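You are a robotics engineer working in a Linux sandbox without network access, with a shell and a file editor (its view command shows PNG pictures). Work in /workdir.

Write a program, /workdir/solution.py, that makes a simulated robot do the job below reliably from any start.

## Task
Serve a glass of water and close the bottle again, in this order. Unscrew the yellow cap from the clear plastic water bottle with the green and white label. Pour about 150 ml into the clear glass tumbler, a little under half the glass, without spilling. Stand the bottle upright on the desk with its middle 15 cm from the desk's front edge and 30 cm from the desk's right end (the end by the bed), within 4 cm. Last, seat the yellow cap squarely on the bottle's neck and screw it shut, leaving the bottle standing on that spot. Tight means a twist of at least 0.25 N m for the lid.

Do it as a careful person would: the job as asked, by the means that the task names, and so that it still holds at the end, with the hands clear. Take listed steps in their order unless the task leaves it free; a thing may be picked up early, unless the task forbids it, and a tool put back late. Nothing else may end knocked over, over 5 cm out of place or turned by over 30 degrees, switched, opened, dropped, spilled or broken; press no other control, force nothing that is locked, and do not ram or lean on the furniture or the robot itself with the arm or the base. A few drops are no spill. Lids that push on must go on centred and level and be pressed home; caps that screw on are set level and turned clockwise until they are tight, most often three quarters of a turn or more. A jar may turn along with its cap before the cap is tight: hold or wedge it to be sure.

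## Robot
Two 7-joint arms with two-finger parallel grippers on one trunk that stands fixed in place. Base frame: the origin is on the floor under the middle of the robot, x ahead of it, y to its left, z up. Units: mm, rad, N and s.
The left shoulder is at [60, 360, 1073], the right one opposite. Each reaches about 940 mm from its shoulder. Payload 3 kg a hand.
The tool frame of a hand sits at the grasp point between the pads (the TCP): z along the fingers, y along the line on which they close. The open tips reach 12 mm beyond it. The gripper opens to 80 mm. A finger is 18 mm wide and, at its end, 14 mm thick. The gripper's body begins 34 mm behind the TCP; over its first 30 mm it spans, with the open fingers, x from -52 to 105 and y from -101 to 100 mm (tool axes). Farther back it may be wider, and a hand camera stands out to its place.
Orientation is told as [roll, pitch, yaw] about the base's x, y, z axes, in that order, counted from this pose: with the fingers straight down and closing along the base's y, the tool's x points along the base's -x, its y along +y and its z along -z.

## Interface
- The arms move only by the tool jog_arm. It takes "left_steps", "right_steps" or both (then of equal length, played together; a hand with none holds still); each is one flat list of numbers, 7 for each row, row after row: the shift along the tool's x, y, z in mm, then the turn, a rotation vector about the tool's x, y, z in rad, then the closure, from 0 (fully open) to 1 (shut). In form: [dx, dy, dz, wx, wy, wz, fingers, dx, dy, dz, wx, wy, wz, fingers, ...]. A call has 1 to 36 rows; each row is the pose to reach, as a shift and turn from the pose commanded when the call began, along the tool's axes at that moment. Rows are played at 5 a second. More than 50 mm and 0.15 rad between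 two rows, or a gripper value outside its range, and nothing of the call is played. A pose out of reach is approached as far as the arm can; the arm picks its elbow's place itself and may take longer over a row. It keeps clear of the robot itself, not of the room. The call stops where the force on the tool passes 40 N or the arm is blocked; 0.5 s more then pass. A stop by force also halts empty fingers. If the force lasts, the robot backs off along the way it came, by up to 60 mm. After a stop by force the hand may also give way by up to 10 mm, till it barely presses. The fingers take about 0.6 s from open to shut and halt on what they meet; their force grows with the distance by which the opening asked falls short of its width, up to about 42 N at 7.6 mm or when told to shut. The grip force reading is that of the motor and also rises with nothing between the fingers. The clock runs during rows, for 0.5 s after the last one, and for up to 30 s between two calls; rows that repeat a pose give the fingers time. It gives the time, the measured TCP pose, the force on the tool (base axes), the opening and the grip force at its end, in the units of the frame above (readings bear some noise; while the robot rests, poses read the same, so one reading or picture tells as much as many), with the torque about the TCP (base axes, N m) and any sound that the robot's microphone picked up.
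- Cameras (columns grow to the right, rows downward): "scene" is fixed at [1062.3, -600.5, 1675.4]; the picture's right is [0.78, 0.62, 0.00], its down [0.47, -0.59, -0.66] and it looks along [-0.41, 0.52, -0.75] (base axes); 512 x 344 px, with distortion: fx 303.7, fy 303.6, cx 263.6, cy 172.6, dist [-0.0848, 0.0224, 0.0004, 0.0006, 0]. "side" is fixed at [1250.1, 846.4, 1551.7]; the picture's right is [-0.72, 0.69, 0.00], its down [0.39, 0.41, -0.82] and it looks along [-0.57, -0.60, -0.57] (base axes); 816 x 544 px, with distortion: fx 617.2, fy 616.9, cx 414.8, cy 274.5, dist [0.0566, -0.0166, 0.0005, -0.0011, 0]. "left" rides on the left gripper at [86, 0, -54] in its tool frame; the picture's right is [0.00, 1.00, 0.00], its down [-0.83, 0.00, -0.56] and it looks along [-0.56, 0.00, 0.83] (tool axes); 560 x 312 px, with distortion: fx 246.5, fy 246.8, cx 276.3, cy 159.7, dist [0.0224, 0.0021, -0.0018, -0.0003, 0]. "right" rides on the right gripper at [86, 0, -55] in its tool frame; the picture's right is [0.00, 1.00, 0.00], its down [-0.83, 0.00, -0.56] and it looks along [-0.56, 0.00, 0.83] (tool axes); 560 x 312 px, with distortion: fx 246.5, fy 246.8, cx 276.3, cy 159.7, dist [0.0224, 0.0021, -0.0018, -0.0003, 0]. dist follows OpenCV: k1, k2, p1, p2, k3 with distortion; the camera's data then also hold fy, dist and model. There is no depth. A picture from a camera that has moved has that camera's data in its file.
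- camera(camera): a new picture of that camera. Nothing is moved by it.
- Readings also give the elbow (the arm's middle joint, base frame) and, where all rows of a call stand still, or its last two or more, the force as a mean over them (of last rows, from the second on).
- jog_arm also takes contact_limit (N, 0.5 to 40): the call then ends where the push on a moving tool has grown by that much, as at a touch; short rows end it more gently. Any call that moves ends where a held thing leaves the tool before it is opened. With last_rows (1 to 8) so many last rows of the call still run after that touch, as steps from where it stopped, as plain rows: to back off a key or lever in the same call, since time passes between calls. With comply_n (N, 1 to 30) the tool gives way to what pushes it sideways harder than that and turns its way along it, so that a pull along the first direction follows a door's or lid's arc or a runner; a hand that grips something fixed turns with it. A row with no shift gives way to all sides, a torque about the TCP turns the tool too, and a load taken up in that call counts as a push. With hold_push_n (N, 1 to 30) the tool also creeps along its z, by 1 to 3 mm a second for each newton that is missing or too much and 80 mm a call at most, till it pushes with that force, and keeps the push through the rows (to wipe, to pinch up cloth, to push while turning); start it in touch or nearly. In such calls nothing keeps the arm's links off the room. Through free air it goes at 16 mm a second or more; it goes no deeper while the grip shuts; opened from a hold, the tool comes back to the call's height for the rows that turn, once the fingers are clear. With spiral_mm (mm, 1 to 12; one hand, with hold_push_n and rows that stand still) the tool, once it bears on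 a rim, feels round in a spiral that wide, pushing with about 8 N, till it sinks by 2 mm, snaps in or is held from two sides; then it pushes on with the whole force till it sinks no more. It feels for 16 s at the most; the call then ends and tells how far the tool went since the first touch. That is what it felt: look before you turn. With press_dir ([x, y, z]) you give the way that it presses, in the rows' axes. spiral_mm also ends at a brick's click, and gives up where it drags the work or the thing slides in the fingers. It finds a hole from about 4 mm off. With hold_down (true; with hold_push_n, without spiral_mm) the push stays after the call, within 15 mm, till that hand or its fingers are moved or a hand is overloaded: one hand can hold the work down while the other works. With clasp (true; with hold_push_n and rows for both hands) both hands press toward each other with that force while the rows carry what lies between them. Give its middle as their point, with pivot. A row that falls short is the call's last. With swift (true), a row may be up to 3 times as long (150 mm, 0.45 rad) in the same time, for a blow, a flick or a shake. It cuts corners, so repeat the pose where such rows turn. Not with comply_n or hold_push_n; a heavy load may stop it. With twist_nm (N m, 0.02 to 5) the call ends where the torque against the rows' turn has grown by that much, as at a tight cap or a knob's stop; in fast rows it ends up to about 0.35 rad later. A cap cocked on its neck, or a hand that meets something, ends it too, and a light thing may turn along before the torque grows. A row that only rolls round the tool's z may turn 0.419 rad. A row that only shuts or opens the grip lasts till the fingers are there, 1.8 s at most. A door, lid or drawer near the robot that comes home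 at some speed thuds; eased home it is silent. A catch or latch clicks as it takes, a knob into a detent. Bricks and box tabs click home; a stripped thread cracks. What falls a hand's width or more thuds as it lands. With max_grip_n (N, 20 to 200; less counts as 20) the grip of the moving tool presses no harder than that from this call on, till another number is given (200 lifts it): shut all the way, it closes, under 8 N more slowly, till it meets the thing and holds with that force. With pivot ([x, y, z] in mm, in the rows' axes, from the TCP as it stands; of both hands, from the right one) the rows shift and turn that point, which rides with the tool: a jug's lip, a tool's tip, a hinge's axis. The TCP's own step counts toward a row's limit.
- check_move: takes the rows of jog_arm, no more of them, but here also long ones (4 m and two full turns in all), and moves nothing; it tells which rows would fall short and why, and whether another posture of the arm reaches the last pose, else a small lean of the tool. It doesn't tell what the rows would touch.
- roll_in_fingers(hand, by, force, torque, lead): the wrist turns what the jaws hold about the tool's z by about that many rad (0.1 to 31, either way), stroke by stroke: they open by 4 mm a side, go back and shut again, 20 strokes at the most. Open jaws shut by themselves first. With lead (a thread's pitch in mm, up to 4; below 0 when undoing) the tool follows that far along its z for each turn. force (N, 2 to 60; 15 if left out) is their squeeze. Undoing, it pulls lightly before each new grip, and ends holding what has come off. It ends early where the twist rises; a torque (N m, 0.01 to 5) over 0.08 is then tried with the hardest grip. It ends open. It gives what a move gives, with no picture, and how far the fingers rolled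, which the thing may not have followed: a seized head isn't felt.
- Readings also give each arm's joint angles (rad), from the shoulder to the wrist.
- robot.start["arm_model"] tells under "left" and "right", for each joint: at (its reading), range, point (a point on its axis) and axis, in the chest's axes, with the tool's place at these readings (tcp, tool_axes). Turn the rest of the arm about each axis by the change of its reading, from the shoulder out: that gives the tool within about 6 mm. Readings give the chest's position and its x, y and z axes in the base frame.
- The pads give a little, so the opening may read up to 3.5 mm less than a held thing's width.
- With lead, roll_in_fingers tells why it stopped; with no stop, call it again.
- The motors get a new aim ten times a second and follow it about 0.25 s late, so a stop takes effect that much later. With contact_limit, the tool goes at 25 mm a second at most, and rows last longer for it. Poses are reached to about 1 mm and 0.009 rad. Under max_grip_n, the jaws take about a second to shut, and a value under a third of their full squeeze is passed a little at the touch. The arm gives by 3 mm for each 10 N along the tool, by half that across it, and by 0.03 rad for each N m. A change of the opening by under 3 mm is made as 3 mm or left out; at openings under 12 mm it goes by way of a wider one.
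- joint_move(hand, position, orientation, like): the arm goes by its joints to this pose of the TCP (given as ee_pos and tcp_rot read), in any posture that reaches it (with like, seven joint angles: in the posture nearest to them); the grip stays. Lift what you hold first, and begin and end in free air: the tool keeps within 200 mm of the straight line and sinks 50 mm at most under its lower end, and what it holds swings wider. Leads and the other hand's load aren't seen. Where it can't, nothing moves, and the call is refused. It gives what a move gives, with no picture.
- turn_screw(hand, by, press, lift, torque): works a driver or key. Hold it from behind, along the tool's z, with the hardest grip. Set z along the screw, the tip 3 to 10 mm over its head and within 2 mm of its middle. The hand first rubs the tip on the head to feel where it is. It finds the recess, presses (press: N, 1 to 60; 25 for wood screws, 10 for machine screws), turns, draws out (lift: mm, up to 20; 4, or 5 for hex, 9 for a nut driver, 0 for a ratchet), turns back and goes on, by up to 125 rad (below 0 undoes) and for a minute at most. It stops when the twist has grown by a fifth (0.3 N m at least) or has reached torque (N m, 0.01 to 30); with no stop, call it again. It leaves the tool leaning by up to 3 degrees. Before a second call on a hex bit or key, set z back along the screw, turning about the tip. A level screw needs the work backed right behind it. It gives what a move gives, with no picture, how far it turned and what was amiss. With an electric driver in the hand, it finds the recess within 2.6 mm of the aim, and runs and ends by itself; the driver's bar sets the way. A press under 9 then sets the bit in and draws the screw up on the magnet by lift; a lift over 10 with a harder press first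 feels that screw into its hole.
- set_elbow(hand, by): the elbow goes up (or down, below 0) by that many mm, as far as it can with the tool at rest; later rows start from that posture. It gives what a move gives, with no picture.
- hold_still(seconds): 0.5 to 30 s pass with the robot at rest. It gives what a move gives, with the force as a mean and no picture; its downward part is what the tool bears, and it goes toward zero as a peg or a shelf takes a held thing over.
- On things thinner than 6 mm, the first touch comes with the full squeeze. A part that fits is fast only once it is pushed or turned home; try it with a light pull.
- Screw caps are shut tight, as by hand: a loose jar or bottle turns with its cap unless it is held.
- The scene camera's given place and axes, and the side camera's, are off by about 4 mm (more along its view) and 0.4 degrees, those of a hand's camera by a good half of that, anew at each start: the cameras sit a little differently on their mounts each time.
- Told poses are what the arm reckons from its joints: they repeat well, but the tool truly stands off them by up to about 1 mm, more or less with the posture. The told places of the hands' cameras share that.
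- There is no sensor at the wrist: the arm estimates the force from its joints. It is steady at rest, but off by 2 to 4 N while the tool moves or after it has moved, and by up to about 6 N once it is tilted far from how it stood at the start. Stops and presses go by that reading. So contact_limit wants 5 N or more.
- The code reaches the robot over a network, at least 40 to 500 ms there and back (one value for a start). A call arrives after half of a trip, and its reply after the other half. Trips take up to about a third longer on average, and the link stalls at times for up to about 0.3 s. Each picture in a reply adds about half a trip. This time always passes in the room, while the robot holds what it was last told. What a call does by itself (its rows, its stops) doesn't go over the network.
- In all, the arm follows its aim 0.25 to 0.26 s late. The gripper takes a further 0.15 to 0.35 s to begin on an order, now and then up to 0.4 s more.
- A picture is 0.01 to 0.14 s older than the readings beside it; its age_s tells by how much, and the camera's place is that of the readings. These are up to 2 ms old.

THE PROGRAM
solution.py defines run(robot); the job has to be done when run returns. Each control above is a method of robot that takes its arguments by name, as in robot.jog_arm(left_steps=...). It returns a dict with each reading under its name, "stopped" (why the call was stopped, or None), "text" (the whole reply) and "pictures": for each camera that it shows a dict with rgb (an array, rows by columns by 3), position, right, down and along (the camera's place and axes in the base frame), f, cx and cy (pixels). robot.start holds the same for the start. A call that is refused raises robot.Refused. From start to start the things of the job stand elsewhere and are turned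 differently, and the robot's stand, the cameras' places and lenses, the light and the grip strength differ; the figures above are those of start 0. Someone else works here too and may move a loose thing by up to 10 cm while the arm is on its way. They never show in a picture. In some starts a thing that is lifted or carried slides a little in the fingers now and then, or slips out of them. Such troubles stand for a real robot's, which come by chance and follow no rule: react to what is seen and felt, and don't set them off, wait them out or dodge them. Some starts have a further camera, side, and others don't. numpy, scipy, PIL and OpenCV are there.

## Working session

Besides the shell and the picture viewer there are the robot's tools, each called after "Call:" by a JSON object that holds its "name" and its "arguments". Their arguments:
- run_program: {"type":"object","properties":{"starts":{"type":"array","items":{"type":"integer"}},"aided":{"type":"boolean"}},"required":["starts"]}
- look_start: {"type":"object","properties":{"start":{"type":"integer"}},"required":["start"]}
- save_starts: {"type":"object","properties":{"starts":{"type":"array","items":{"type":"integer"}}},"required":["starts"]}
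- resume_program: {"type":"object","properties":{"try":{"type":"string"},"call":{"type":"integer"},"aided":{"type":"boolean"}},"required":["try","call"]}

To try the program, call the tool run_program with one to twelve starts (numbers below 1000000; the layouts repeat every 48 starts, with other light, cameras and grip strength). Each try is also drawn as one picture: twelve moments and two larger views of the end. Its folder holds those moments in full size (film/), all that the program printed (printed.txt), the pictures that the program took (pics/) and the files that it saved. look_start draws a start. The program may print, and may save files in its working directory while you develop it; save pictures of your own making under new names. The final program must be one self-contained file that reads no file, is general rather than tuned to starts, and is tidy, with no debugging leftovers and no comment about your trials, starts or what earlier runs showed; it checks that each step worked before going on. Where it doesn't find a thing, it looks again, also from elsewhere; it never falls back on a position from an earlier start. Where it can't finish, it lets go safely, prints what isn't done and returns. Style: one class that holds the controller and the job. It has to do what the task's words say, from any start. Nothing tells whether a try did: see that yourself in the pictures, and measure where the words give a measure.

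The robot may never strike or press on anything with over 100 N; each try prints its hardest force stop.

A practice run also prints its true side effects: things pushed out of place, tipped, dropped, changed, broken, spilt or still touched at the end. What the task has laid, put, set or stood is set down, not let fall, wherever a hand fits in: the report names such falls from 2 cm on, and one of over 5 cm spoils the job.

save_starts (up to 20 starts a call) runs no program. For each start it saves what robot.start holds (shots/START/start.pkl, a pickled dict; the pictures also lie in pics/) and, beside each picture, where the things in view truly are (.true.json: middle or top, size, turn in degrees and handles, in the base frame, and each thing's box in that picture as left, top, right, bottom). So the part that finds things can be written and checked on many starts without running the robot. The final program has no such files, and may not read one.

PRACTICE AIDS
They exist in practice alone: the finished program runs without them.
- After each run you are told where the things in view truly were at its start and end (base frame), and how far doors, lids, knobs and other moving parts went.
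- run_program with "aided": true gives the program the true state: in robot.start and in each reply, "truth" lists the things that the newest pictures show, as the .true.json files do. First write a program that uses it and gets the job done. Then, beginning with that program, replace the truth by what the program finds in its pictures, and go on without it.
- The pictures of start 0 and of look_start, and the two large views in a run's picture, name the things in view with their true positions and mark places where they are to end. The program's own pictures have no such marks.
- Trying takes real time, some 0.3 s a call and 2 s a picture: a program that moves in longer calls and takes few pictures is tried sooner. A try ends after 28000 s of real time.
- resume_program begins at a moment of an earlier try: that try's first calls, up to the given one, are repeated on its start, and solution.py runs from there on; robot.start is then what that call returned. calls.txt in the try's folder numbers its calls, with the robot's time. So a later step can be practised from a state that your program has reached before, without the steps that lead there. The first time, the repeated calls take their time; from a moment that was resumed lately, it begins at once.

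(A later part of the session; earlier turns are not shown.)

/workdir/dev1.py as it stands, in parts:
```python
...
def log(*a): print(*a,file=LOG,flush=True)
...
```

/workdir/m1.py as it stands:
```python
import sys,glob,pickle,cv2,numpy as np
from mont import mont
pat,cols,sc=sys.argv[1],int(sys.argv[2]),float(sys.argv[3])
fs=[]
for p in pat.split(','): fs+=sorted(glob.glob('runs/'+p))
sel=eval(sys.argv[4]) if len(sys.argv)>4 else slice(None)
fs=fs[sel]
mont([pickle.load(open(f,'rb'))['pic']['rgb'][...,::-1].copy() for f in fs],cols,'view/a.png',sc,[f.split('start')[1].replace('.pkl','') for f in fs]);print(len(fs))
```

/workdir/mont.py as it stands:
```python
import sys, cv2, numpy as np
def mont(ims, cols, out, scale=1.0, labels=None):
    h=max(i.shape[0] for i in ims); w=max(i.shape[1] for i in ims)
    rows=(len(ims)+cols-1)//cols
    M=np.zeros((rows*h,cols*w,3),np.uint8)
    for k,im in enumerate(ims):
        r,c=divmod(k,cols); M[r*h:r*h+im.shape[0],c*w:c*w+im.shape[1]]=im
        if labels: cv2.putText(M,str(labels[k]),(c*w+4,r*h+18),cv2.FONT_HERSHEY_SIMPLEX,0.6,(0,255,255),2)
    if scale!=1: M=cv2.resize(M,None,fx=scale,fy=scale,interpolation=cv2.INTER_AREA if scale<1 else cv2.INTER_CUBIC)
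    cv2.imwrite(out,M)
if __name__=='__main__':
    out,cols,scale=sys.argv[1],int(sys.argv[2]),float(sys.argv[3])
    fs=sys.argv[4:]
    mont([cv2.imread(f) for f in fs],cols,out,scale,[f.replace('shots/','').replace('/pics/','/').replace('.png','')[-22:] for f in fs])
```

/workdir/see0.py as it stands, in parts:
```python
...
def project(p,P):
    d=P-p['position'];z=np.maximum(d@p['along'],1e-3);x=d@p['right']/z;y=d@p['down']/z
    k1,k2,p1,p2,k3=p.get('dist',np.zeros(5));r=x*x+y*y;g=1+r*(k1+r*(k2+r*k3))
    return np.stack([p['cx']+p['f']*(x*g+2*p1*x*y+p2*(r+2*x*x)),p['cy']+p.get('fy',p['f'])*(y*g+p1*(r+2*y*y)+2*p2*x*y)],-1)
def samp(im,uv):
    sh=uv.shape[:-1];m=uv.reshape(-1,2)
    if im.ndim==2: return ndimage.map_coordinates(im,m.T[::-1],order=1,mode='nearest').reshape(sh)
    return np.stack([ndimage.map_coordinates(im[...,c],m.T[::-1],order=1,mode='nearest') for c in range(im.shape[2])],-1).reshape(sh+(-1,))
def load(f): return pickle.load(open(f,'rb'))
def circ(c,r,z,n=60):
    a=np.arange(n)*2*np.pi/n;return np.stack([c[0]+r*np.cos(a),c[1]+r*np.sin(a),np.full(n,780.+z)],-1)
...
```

View /workdir/view/b.png

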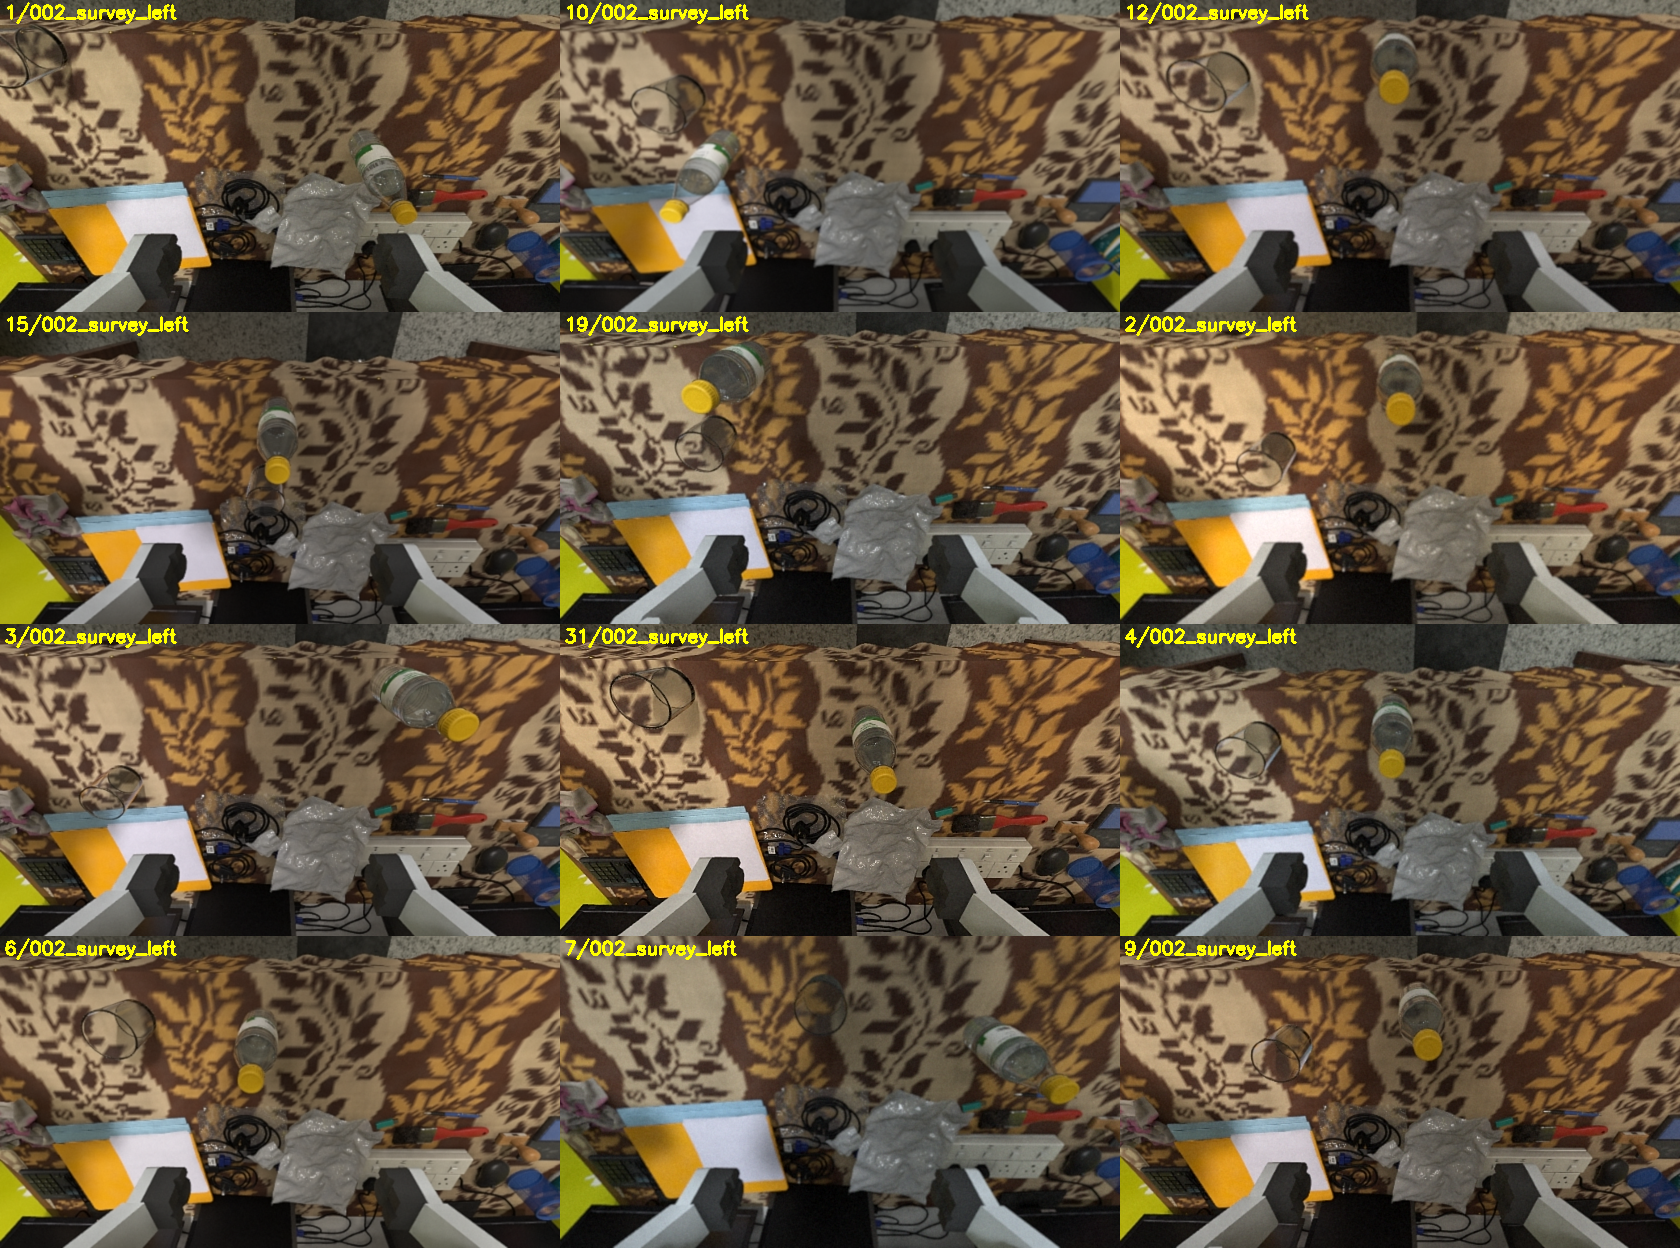

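View /workdir/view/a.png

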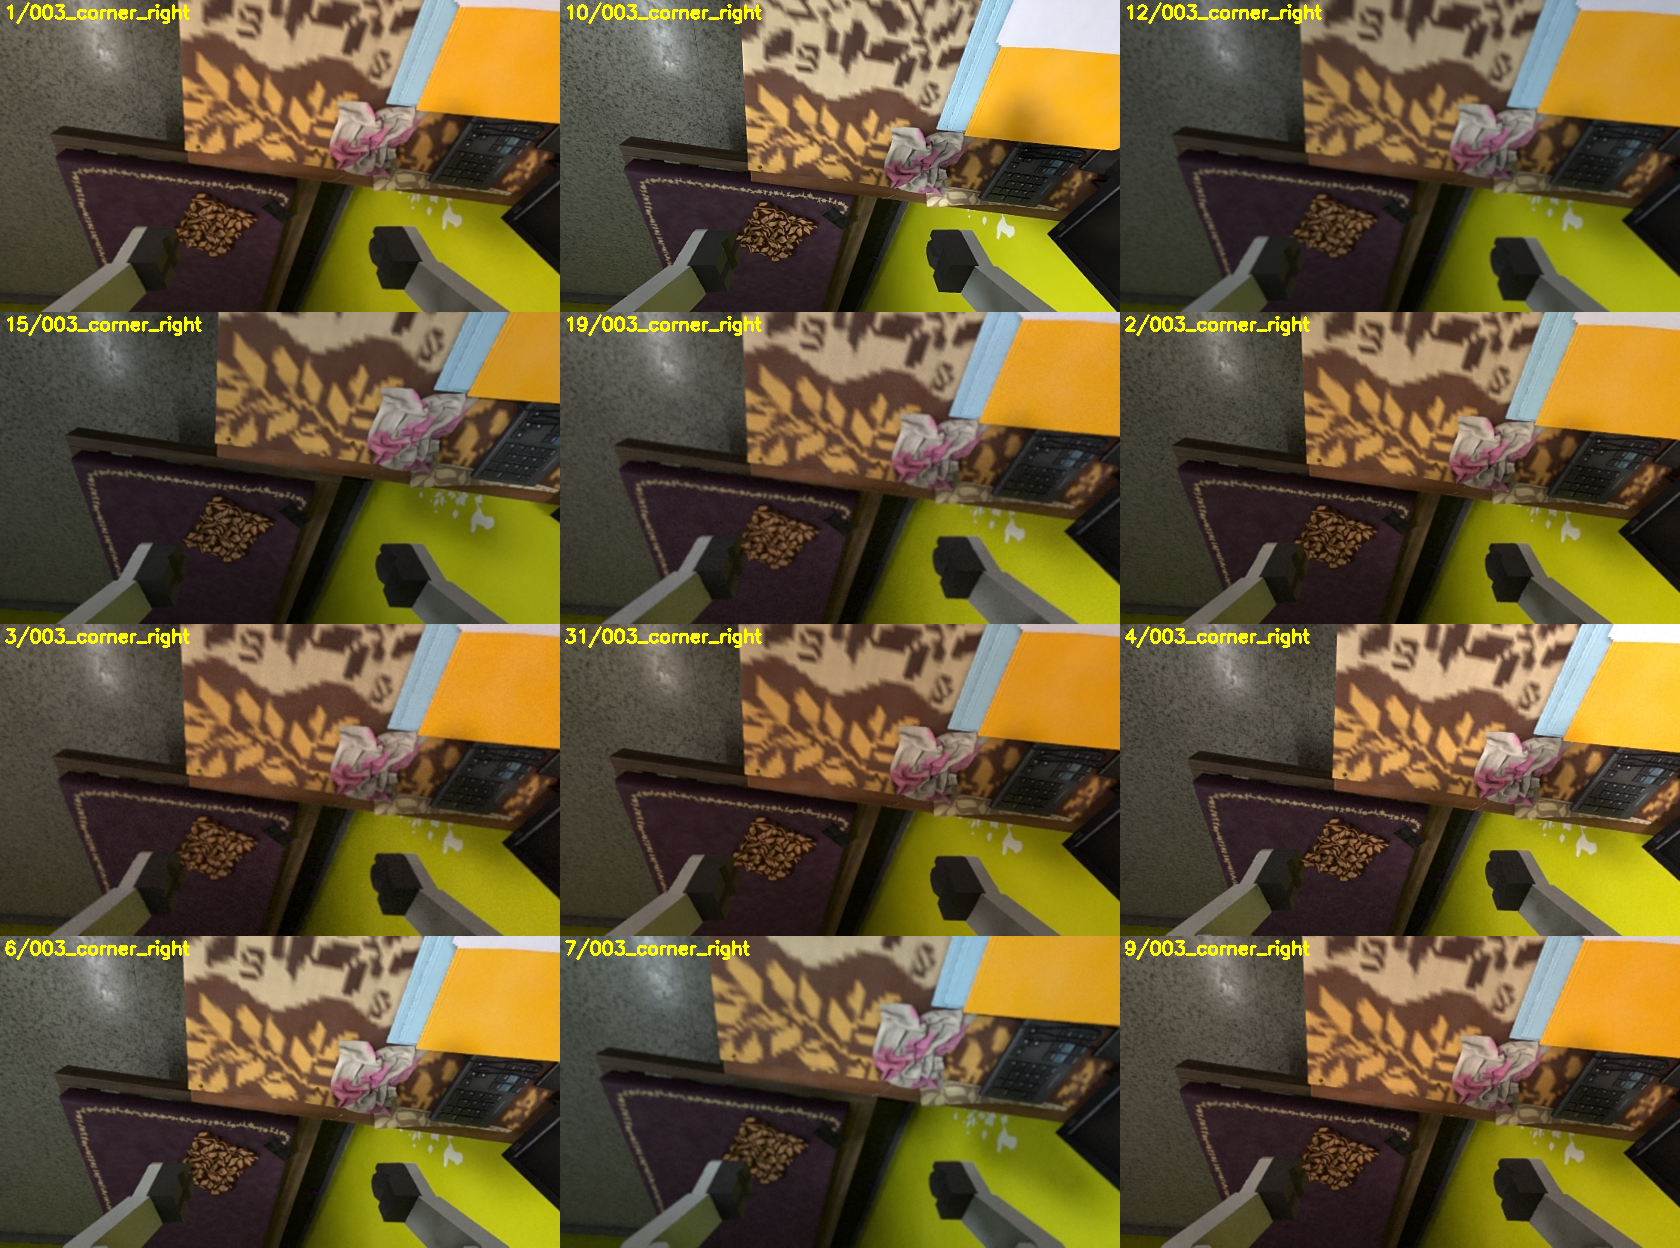

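```bash
cd /workdir && cat > p1.py <<'E'
from see0 import *
np.set_printoptions(precision=2,suppress=True,linewidth=220)
for i in range(36):
    st=load(f'shots/{i}/start.pkl');print(i,[(k,round(p['f']),p['rgb'].shape[:2]) for k,p in st['pictures'].items() if k in('left','right')],end=' | ')
print()
ims=[]
for f in sorted(glob.glob('runs/010_*/*corner_right.pkl')):
    d=load(f);p=d['pic'];c=np.array(d['truth']['front desk strip']['top'][:2])-[135,665]
    X,Y=np.meshgrid(np.arange(-100,260,1.),np.arange(-100,260,1.),indexing='ij')
    m=samp(p['rgb'].astype(np.float32),project(p,np.stack([X+c[0],Y+c[1],780+0*X],-1)))
    L=np.log(m+10);ims.append(np.clip(m[::-1,::-1,::-1]*1.3,0,255).astype(np.uint8));cv2.circle(ims[-1],(259,259),3,(0,255,0),1)
    print(f[9:17],c,'end RG',np.median((L[...,0]-L[...,1])[110:300,70:150:8],0),'R',np.median(L[110:300,70:150:8,0],0),'front RG',np.median((L[...,0]-L[...,1])[84:120:8,140:300],1))
from mont import mont
mont(ims,4,'view/a.png')
E
python3 p1.py
```

```text
0 [('right', 246, (312, 560)), ('left', 246, (312, 560))] | 1 [('right', 246, (312, 560)), ('left', 246, (312, 560))] | 2 [('right', 246, (312, 560)), ('left', 246, (312, 560))] | 3 [('right', 246, (312, 560)), ('left', 246, (312, 560))] | 4 [('right', 246, (312, 560)), ('left', 246, (312, 560))] | 5 [('right', 246, (312, 560)), ('left', 246, (312, 560))] | 6 [('right', 246, (312, 560)), ('left', 246, (312, 560))] | 7 [('right', 246, (312, 560)), ('left', 246, (312, 560))] | 8 [('right', 246, (312, 560)), ('left', 246, (312, 560))] | 9 [('right', 246, (312, 560)), ('left', 246, (312, 560))] | 10 [('right', 246, (312, 560)), ('left', 246, (312, 560))] | 11 [('right', 246, (312, 560)), ('left', 246, (312, 560))] | 12 [('right', 246, (312, 560)), ('left', 246, (312, 560))] | 13 [('right',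 246, (312, 560)), ('left', 246, (312, 560))] | 14 [('right', 246, (312, 560)), ('left', 246, (312, 560))] | 15 [('right', 246, (312, 560)), ('left', 246, (312, 560))] | 16 [('right', 246, (312, 560)), ('left', 246, (312, 560))] | 17 [('right', 246, (312, 560)), ('left', 246, (312, 560))] | 18 [('right', 246, (312, 560)), ('left', 246, (312, 560))] | 19 [('right', 246, (312, 560)), ('left', 246, (312, 560))] | 20 [('right', 246, (312, 560)), ('left', 246, (312, 560))] | 21 [('right', 246, (312, 560)), ('left', 246, (312, 560))] | 22 [('right', 246, (312, 560)), ('left', 246, (312, 560))] | 23 [('right', 246, (312, 560)), ('left', 246, (312, 560))] | 24 [('right', 246, (312, 560)), ('left', 246, (312, 560))] | 25 [('right', 246, (312, 560)), ('left', 246, (312, 560))] | 26 [('right', 246, (312, 560)), ('left', 246, (312, 560))] | 27 [('right', 246, (312, 560)), ('left', 246, (312, 560))] | 28 [('right', 246, (312, 560)), ('left', 246, (312, 560))] | 29 [('right', 246, (312, 560)), ('left', 246, (312, 560))] | 30 [('right', 246, (312, 560)), ('left', 246, (312, 560))] | 31 [('right', 246, (312, 560)), ('left', 246, (312, 560))] | 32 [('right', 246, (312, 560)), ('left', 246, (312, 560))] | 33 [('right', 246, (312, 560)), ('left', 246, (312, 560))] | 34 [('right', 246, (312, 560)), ('left', 246, (312, 560))] | 35 [('right', 246, (312, 560)), ('left', 246, (312, 560))] | 
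start1/0 [ 620. -480.] end RG [0.36 0.43 0.43 0.44 0.42 0.37 0.41 0.42 0.41 0.38] R [3.99 3.71 3.53 3.39 3.63 4.72 4.83 4.84 4.82 4.84] front RG [0.06 0.07 0.15 0.31 0.3 ]
start10/ [ 620. -530.] end RG [0.27 0.19 0.11 0.25 0.33 0.32 0.32 0.34 0.34 0.32] R [4.17 4.44 4.86 4.13 3.9  4.21 4.61 4.68 4.66 4.62] front RG [0.01 0.01 0.02 0.2  0.25]
start12/ [ 620. -480.] end RG [0.3  0.36 0.36 0.37 0.3  0.33 0.34 0.35 0.32 0.27] R [3.74 3.45 3.28 3.18 4.11 4.58 4.63 4.59 4.59 4.77] front RG [-0.01 -0.01  0.    0.2   0.25]
start15/ [ 670. -430.] end RG [0.37 0.29 0.13 0.15 0.16 0.3  0.34 0.35 0.36 0.32] R [3.26 3.16 3.81 3.92 4.03 4.45 4.61 4.61 4.58 4.59] front RG [-0.01 -0.01 -0.01  0.16  0.26]
start19/ [ 620. -480.] end RG [0.33 0.39 0.41 0.4  0.29 0.33 0.38 0.38 0.38 0.34] R [3.87 3.58 3.4  3.27 3.62 4.54 4.68 4.68 4.68 4.71] front RG [0.04 0.04 0.04 0.23 0.28]
start2/0 [ 620. -480.] end RG [0.34 0.41 0.42 0.42 0.45 0.39 0.41 0.41 0.39 0.35] R [3.84 3.56 3.36 3.23 3.73 4.66 4.74 4.72 4.73 4.86] front RG [0.05 0.05 0.05 0.25 0.31]
start3/0 [ 620. -480.] end RG [0.31 0.42 0.47 0.45 0.45 0.36 0.41 0.43 0.43 0.39] R [4.04 3.7  3.45 3.31 3.34 4.49 4.69 4.71 4.7  4.72] front RG [0.07 0.08 0.08 0.27 0.33]
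start31/ [ 620. -480.] end RG [0.4  0.46 0.47 0.45 0.44 0.41 0.44 0.44 0.43 0.39] R [3.83 3.57 3.4  3.27 3.74 4.62 4.7  4.68 4.68 4.82] front RG [0.1  0.1  0.12 0.33 0.34]
start4/0 [ 670. -480.] end RG [0.33 0.41 0.45 0.43 0.42 0.32 0.4  0.41 0.42 0.38] R [4.07 3.81 3.57 3.45 3.35 4.56 4.8  4.82 4.78 4.73] front RG [0.06 0.06 0.06 0.26 0.3 ]
start6/0 [ 620. -480.] end RG [0.32 0.37 0.36 0.36 0.32 0.34 0.36 0.37 0.34 0.31] R [3.87 3.58 3.45 3.35 3.99 4.74 4.82 4.8  4.8  4.89] front RG [0.01 0.01 0.02 0.12 0.27]
start7/0 [ 570. -430.] end RG [0.32 0.23 0.07 0.1  0.12 0.25 0.29 0.31 0.3  0.28] R [3.26 3.13 3.74 3.96 4.1  4.46 4.68 4.71 4.67 4.71] front RG [-0.05 -0.06 -0.05 -0.01  0.21]
start9/0 [ 620. -480.] end RG [0.23 0.38 0.45 0.46 0.44 0.39 0.38 0.43 0.44 0.42] R [4.4  3.89 3.61 3.44 3.31 3.55 4.69 4.8  4.79 4.79] front RG [0.08 0.08 0.09 0.26 0.33]
```

View /workdir/view/a.png

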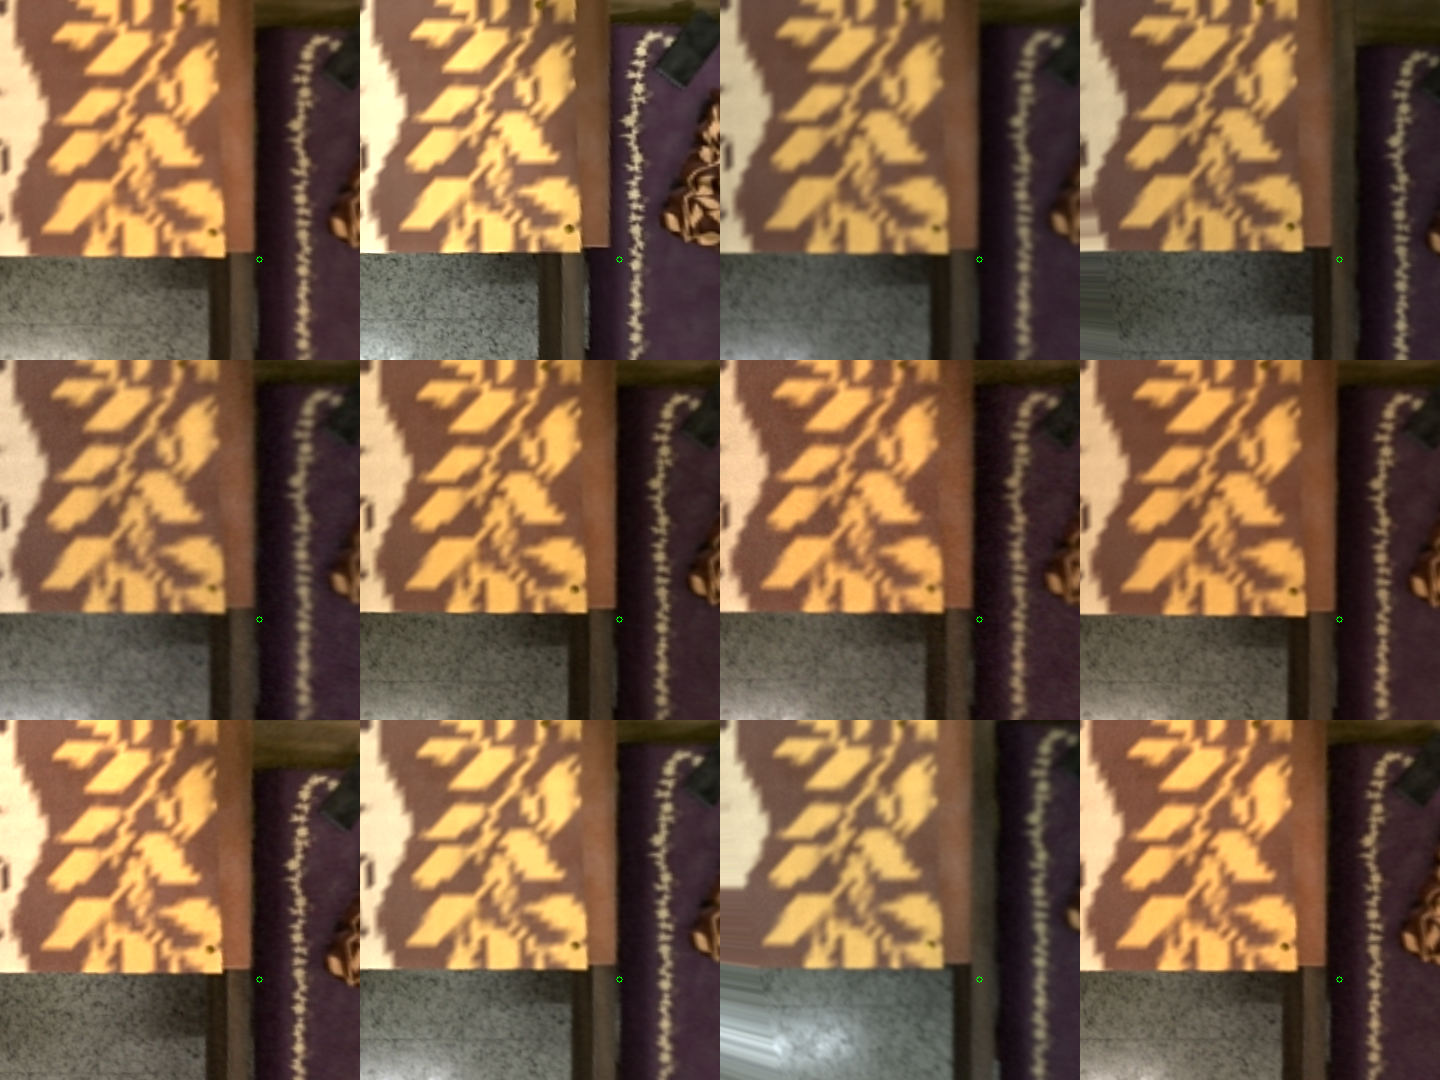

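```bash
cd /workdir && cat > p2.py <<'E'
from see0 import *
import json
np.set_printoptions(precision=2,suppress=True,linewidth=220)
def feat(c): c=np.log(np.array(c,float)+8);return np.array([c[0]-c[1],c[1]-c[2],c[1]])
for f in sorted(glob.glob('runs/010_*/*survey_left.pkl')):
    d=load(f);p=d['pic'];c=np.array(d['truth']['front desk strip']['top'][:2])-[135,665];b=np.array(d['truth']['water bottle']['centre'])
    im=p['rgb'].astype(np.float32)
    g=lambda P:feat(np.median(samp(im,project(p,P)),0))
    X,Y=np.meshgrid(np.arange(10,250,4.),np.arange(300,1000,4.));cl=samp(im,project(p,np.stack([X+c[0],Y+c[1],780+0*X],-1))).reshape(-1,3)
    F=np.log(cl+8);gb=F[:,1]-F[:,2];rg=F[:,0]-F[:,1]
    print(f[9:17],'cap',g(circ(b,8,216)),'folder',g(circ(c+[400,260],20,15)),'paper',g(circ(c+[400,400],20,15)),'leaf',np.median(rg[gb>np.percentile(gb,90)]).round(2),np.percentile(gb,[95,99.5]),'clothRG',np.percentile(rg,[20,50,80]),'GB',np.percentile(gb,[20,50]))
print()
for f in sorted(glob.glob('runs/010_*/*find_cap_right.pkl')+glob.glob('runs/010_*/*sight_cap_right.pkl'))[::3]:
    d=load(f);p=d['pic'];b=np.array(d['truth']['lid']['centre']);im=p['rgb'].astype(np.float32)
    g=lambda P:feat(np.median(samp(im,project(p,P)),0))
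    print(f[9:],b,g(circ(b,8,b[2]-780+6.5)),round(np.linalg.norm(p['position']-b)))
E
python3 p2.py
```

```text
start1/0 cap [0.26 1.65 4.8 ] folder [0.34 1.27 4.83] paper [ 0.02 -0.03  5.45] leaf 0.28 [0.57 0.64] clothRG [0.15 0.21 0.33] GB [0.25 0.28]
start10/ cap [0.18 1.47 5.31] folder [0.33 1.18 4.69] paper [0.19 1.2  5.18] leaf 0.27 [0.5  0.57] clothRG [0.13 0.18 0.3 ] GB [0.2  0.22]
start12/ cap [0.26 1.65 4.81] folder [0.34 1.25 4.73] paper [ 0.03 -0.05  5.35] leaf 0.29 [0.56 1.65] clothRG [0.16 0.23 0.33] GB [0.22 0.25]
start15/ cap [0.25 1.67 4.9 ] folder [0.34 1.17 5.14] paper [ 0.03 -0.06  5.36] leaf 0.29 [0.56 1.66] clothRG [0.15 0.21 0.33] GB [0.21 0.24]
start19/ cap [0.19 1.58 5.24] folder [0.32 1.14 4.75] paper [-0.01 -0.08  5.39] leaf 0.26 [0.53 1.58] clothRG [0.12 0.16 0.28] GB [0.18 0.22]
start2/0 cap [0.29 1.82 4.87] folder [0.36 1.19 4.83] paper [0.04 0.01 5.53] leaf 0.31 [0.62 1.77] clothRG [0.18 0.24 0.35] GB [0.27 0.3 ]
start3/0 cap [0.25 1.69 4.98] folder [0.36 1.17 4.75] paper [ 0.03 -0.06  5.42] leaf 0.29 [0.52 0.59] clothRG [0.15 0.22 0.34] GB [0.21 0.24]
start31/ cap [0.29 1.84 4.86] folder [0.37 1.26 4.76] paper [ 0.06 -0.    5.41] leaf 0.32 [0.6  1.44] clothRG [0.18 0.25 0.37] GB [0.27 0.3 ]
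start4/0 cap [0.2  1.65 4.88] folder [0.24 1.11 5.14] paper [-0.02 -0.06  5.42] leaf 0.24 [0.53 1.61] clothRG [0.11 0.18 0.29] GB [0.18 0.22]
start6/0 cap [0.25 1.74 4.88] folder [0.34 1.19 4.75] paper [ 0.03 -0.03  5.41] leaf 0.28 [0.58 1.7 ] clothRG [0.15 0.22 0.33] GB [0.23 0.26]
start7/0 cap [0.21 1.68 4.78] folder [0.21 1.25 4.67] paper [-0.02 -0.08  5.36] leaf 0.24 [0.48 0.55] clothRG [0.1  0.15 0.27] GB [0.17 0.2 ]
start9/0 cap [0.27 1.8  4.71] folder [0.36 1.21 4.64] paper [ 0.04 -0.03  5.35] leaf 0.3 [0.58 1.72] clothRG [0.16 0.23 0.34] GB [0.23 0.27]

start1/015_sight_cap_right.pkl [675.  71. 990.] [0.29 1.73 4.66] 126
start1/055_find_cap_right.pkl [ 752. -359.  786.] [0.23 1.68 5.34] 225
start1/063_sight_cap_right.pkl [ 703. -294.  786.] [0.3  1.56 4.89] 301
start10/016_sight_cap_right.pkl [676.  90. 990.] [0.21 1.29 4.41] 104
start10/056_find_cap_right.pkl [ 746. -421.  786.] [0.19 1.55 5.26] 130
start10/064_sight_cap_right.pkl [ 763. -223.  990.] [0.17 1.52 5.32] 143
start12/019_find_cap_right.pkl [ 766. -375.  786.] [-0.    0.15  5.38] 148
start12/058_find_cap_right.pkl [ 766. -375.  786.] [0.2  1.19 4.26] 106
start15/015_sight_cap_right.pkl [725.  15. 990.] [0.22 1.58 4.55] 127
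start15/056_find_cap_right.pkl [ 771. -309.  786.] [0.19 1.59 5.26] 225
start15/064_sight_cap_right.pkl [ 795. -119.  990.] [0.18 1.73 4.48] 106
start19/011_sight_cap_right.pkl [646. 126. 990.] [0.25 1.32 4.28] 104
start19/052_find_cap_right.pkl [ 752. -360.  786.] [0.23 1.54 4.84] 131
start19/060_sight_cap_right.pkl [ 770. -178.  990.] [0.22 1.62 5.12] 141
start2/019_find_cap_right.pkl [ 750. -360.  786.] [0.02 0.16 5.52] 149
start2/058_find_cap_right.pkl [ 750. -360.  786.] [0.25 1.11 4.41] 106
start3/015_sight_cap_right.pkl [674.  70. 990.] [0.31 1.66 4.56] 126
start3/056_find_cap_right.pkl [ 749. -362.  786.] [0.26 1.67 5.15] 225
start3/064_sight_cap_right.pkl [ 769. -178.  990.] [0.26 1.5  4.15] 105
start31/016_sight_cap_right.pkl [ 674. -212.  990.] [0.31 1.19 4.23] 103
start31/059_find_cap_right.pkl [ 764. -375.  786.] [0.28 1.71 5.  ] 130
start31/064_find_cap_right.pkl [ 769. -322.  786.] [0.27 1.75 5.25] 226
start31/072_sight_cap_right.pkl [ 768. -176.  991.] [0.31 1.42 3.93] 110
start4/016_sight_cap_right.pkl [ 726. -105.  990.] [0.28 1.26 3.94] 103
start4/056_find_cap_right.pkl [ 770. -361.  786.] [0.27 1.58 4.88] 131
start4/064_sight_cap_right.pkl [ 806. -171.  990.] [0.26 1.73 4.82] 142
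start7/019_find_cap_right.pkl [ 701. -311.  786.] [0.02 0.17 5.51] 147
start7/050_find_cap_right.pkl [ 701. -311.  786.] [0.17 1.07 4.16] 107
start9/015_sight_cap_right.pkl [674. -35. 990.] [0.3  1.64 4.53] 126
start9/055_find_cap_right.pkl [ 738. -263.  786.] [0.25 1.56 5.27] 227
```

```bash
cd /workdir && python3 m1.py '010_start12/*_cap_right.pkl,010_start12/*neck_right.pkl' 3 1 
```

```text
15
```

View /workdir/view/a.png

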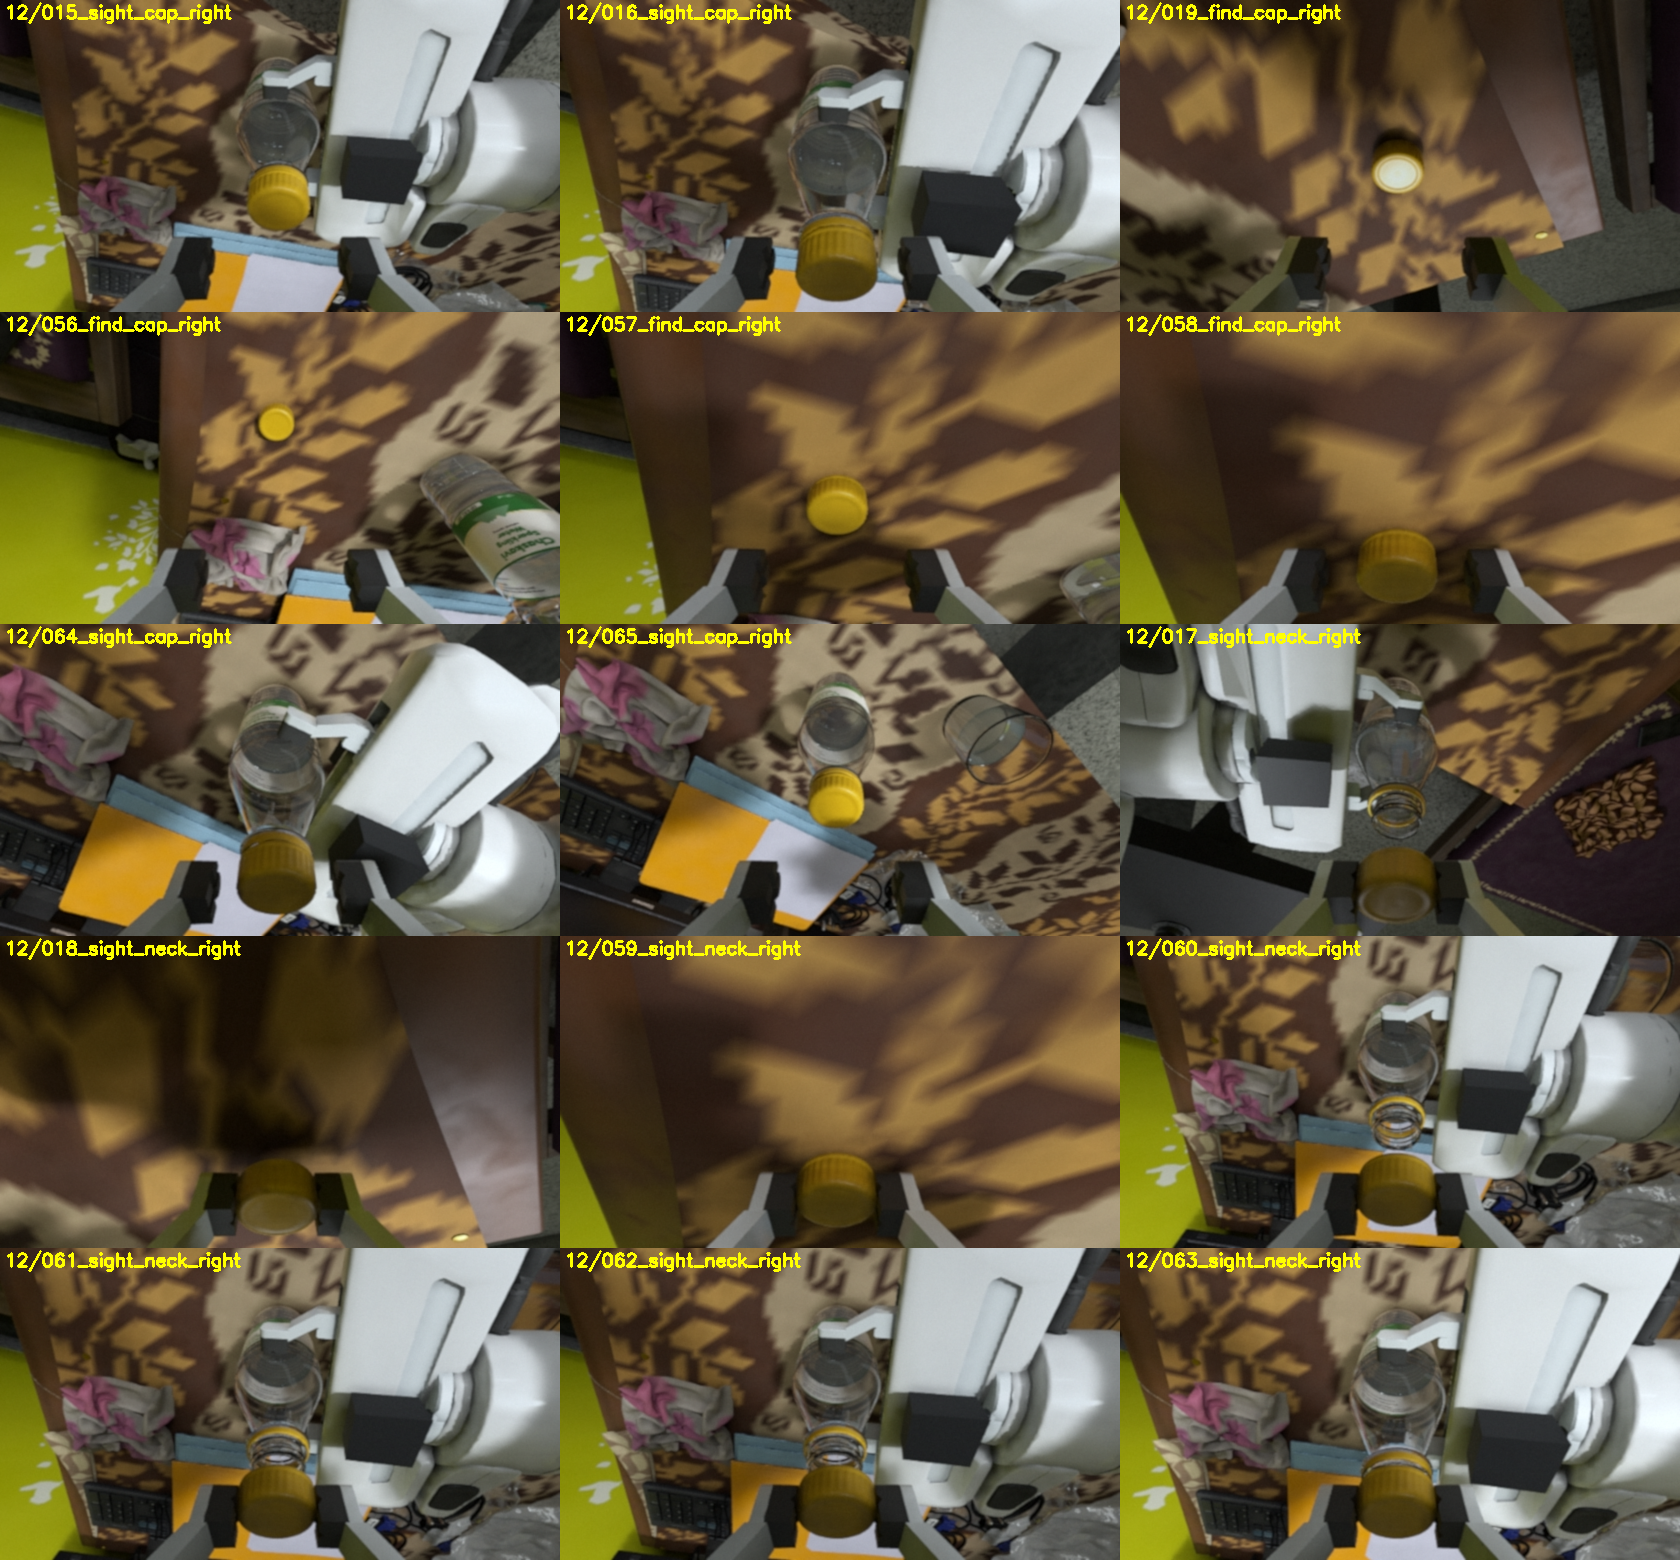

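```bash
cd /workdir && python3 m1.py '010_start12/*_left.pkl' 3 1 'slice(1,16)'
```

```text
15
```

View /workdir/view/a.png

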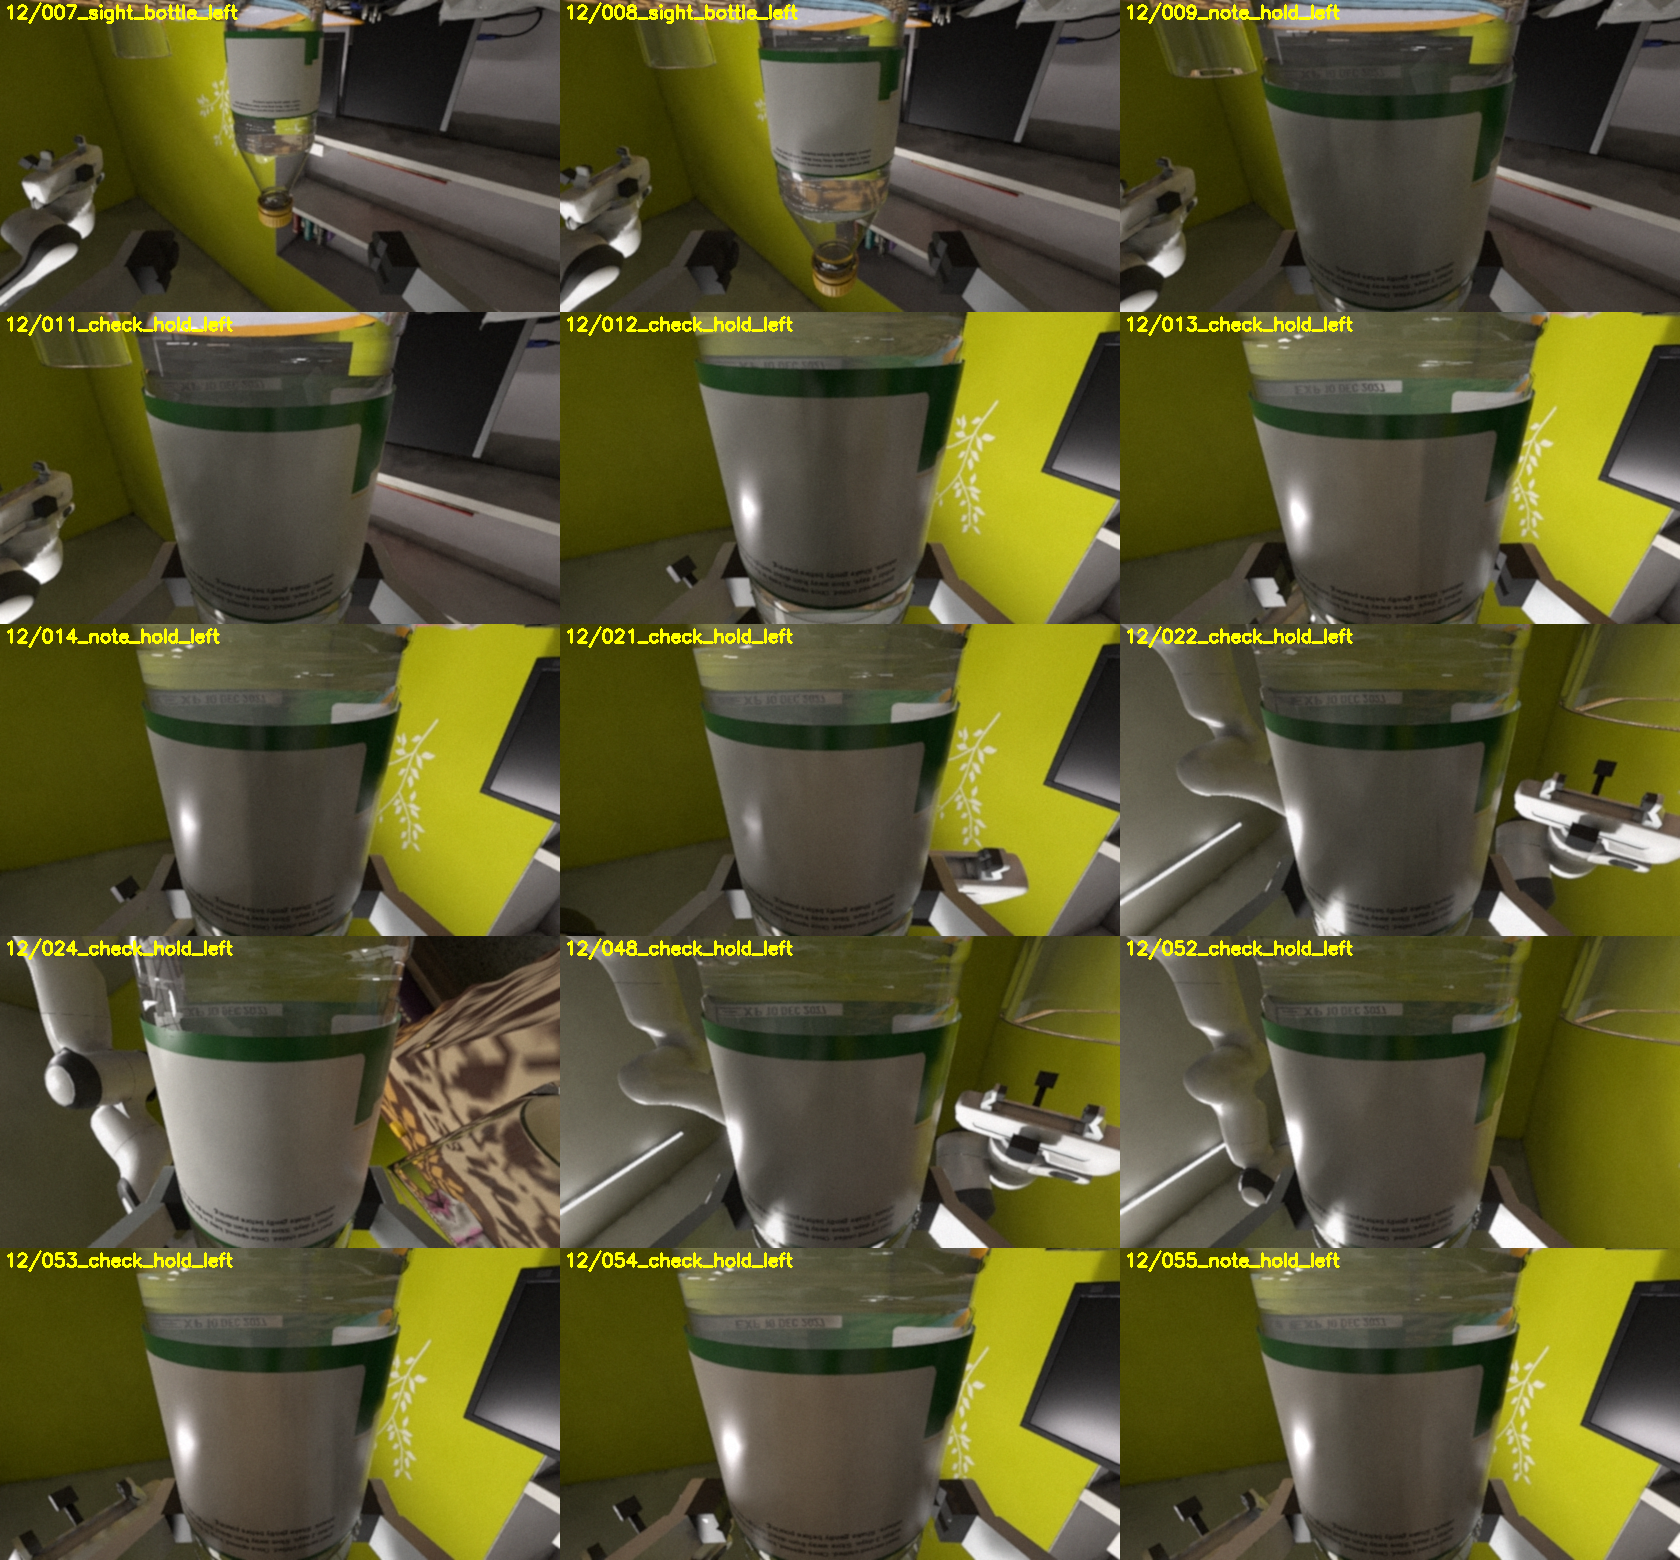

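```bash
cd /workdir && python3 m1.py '010_*/009_note*_left.pkl,010_*/007_sight*_left.pkl' 4 0.75; python3 m1.py '010_*/009_note*_left.pkl,010_*/007_sight*_left.pkl' 4 0.75
```

```text
24
24
```

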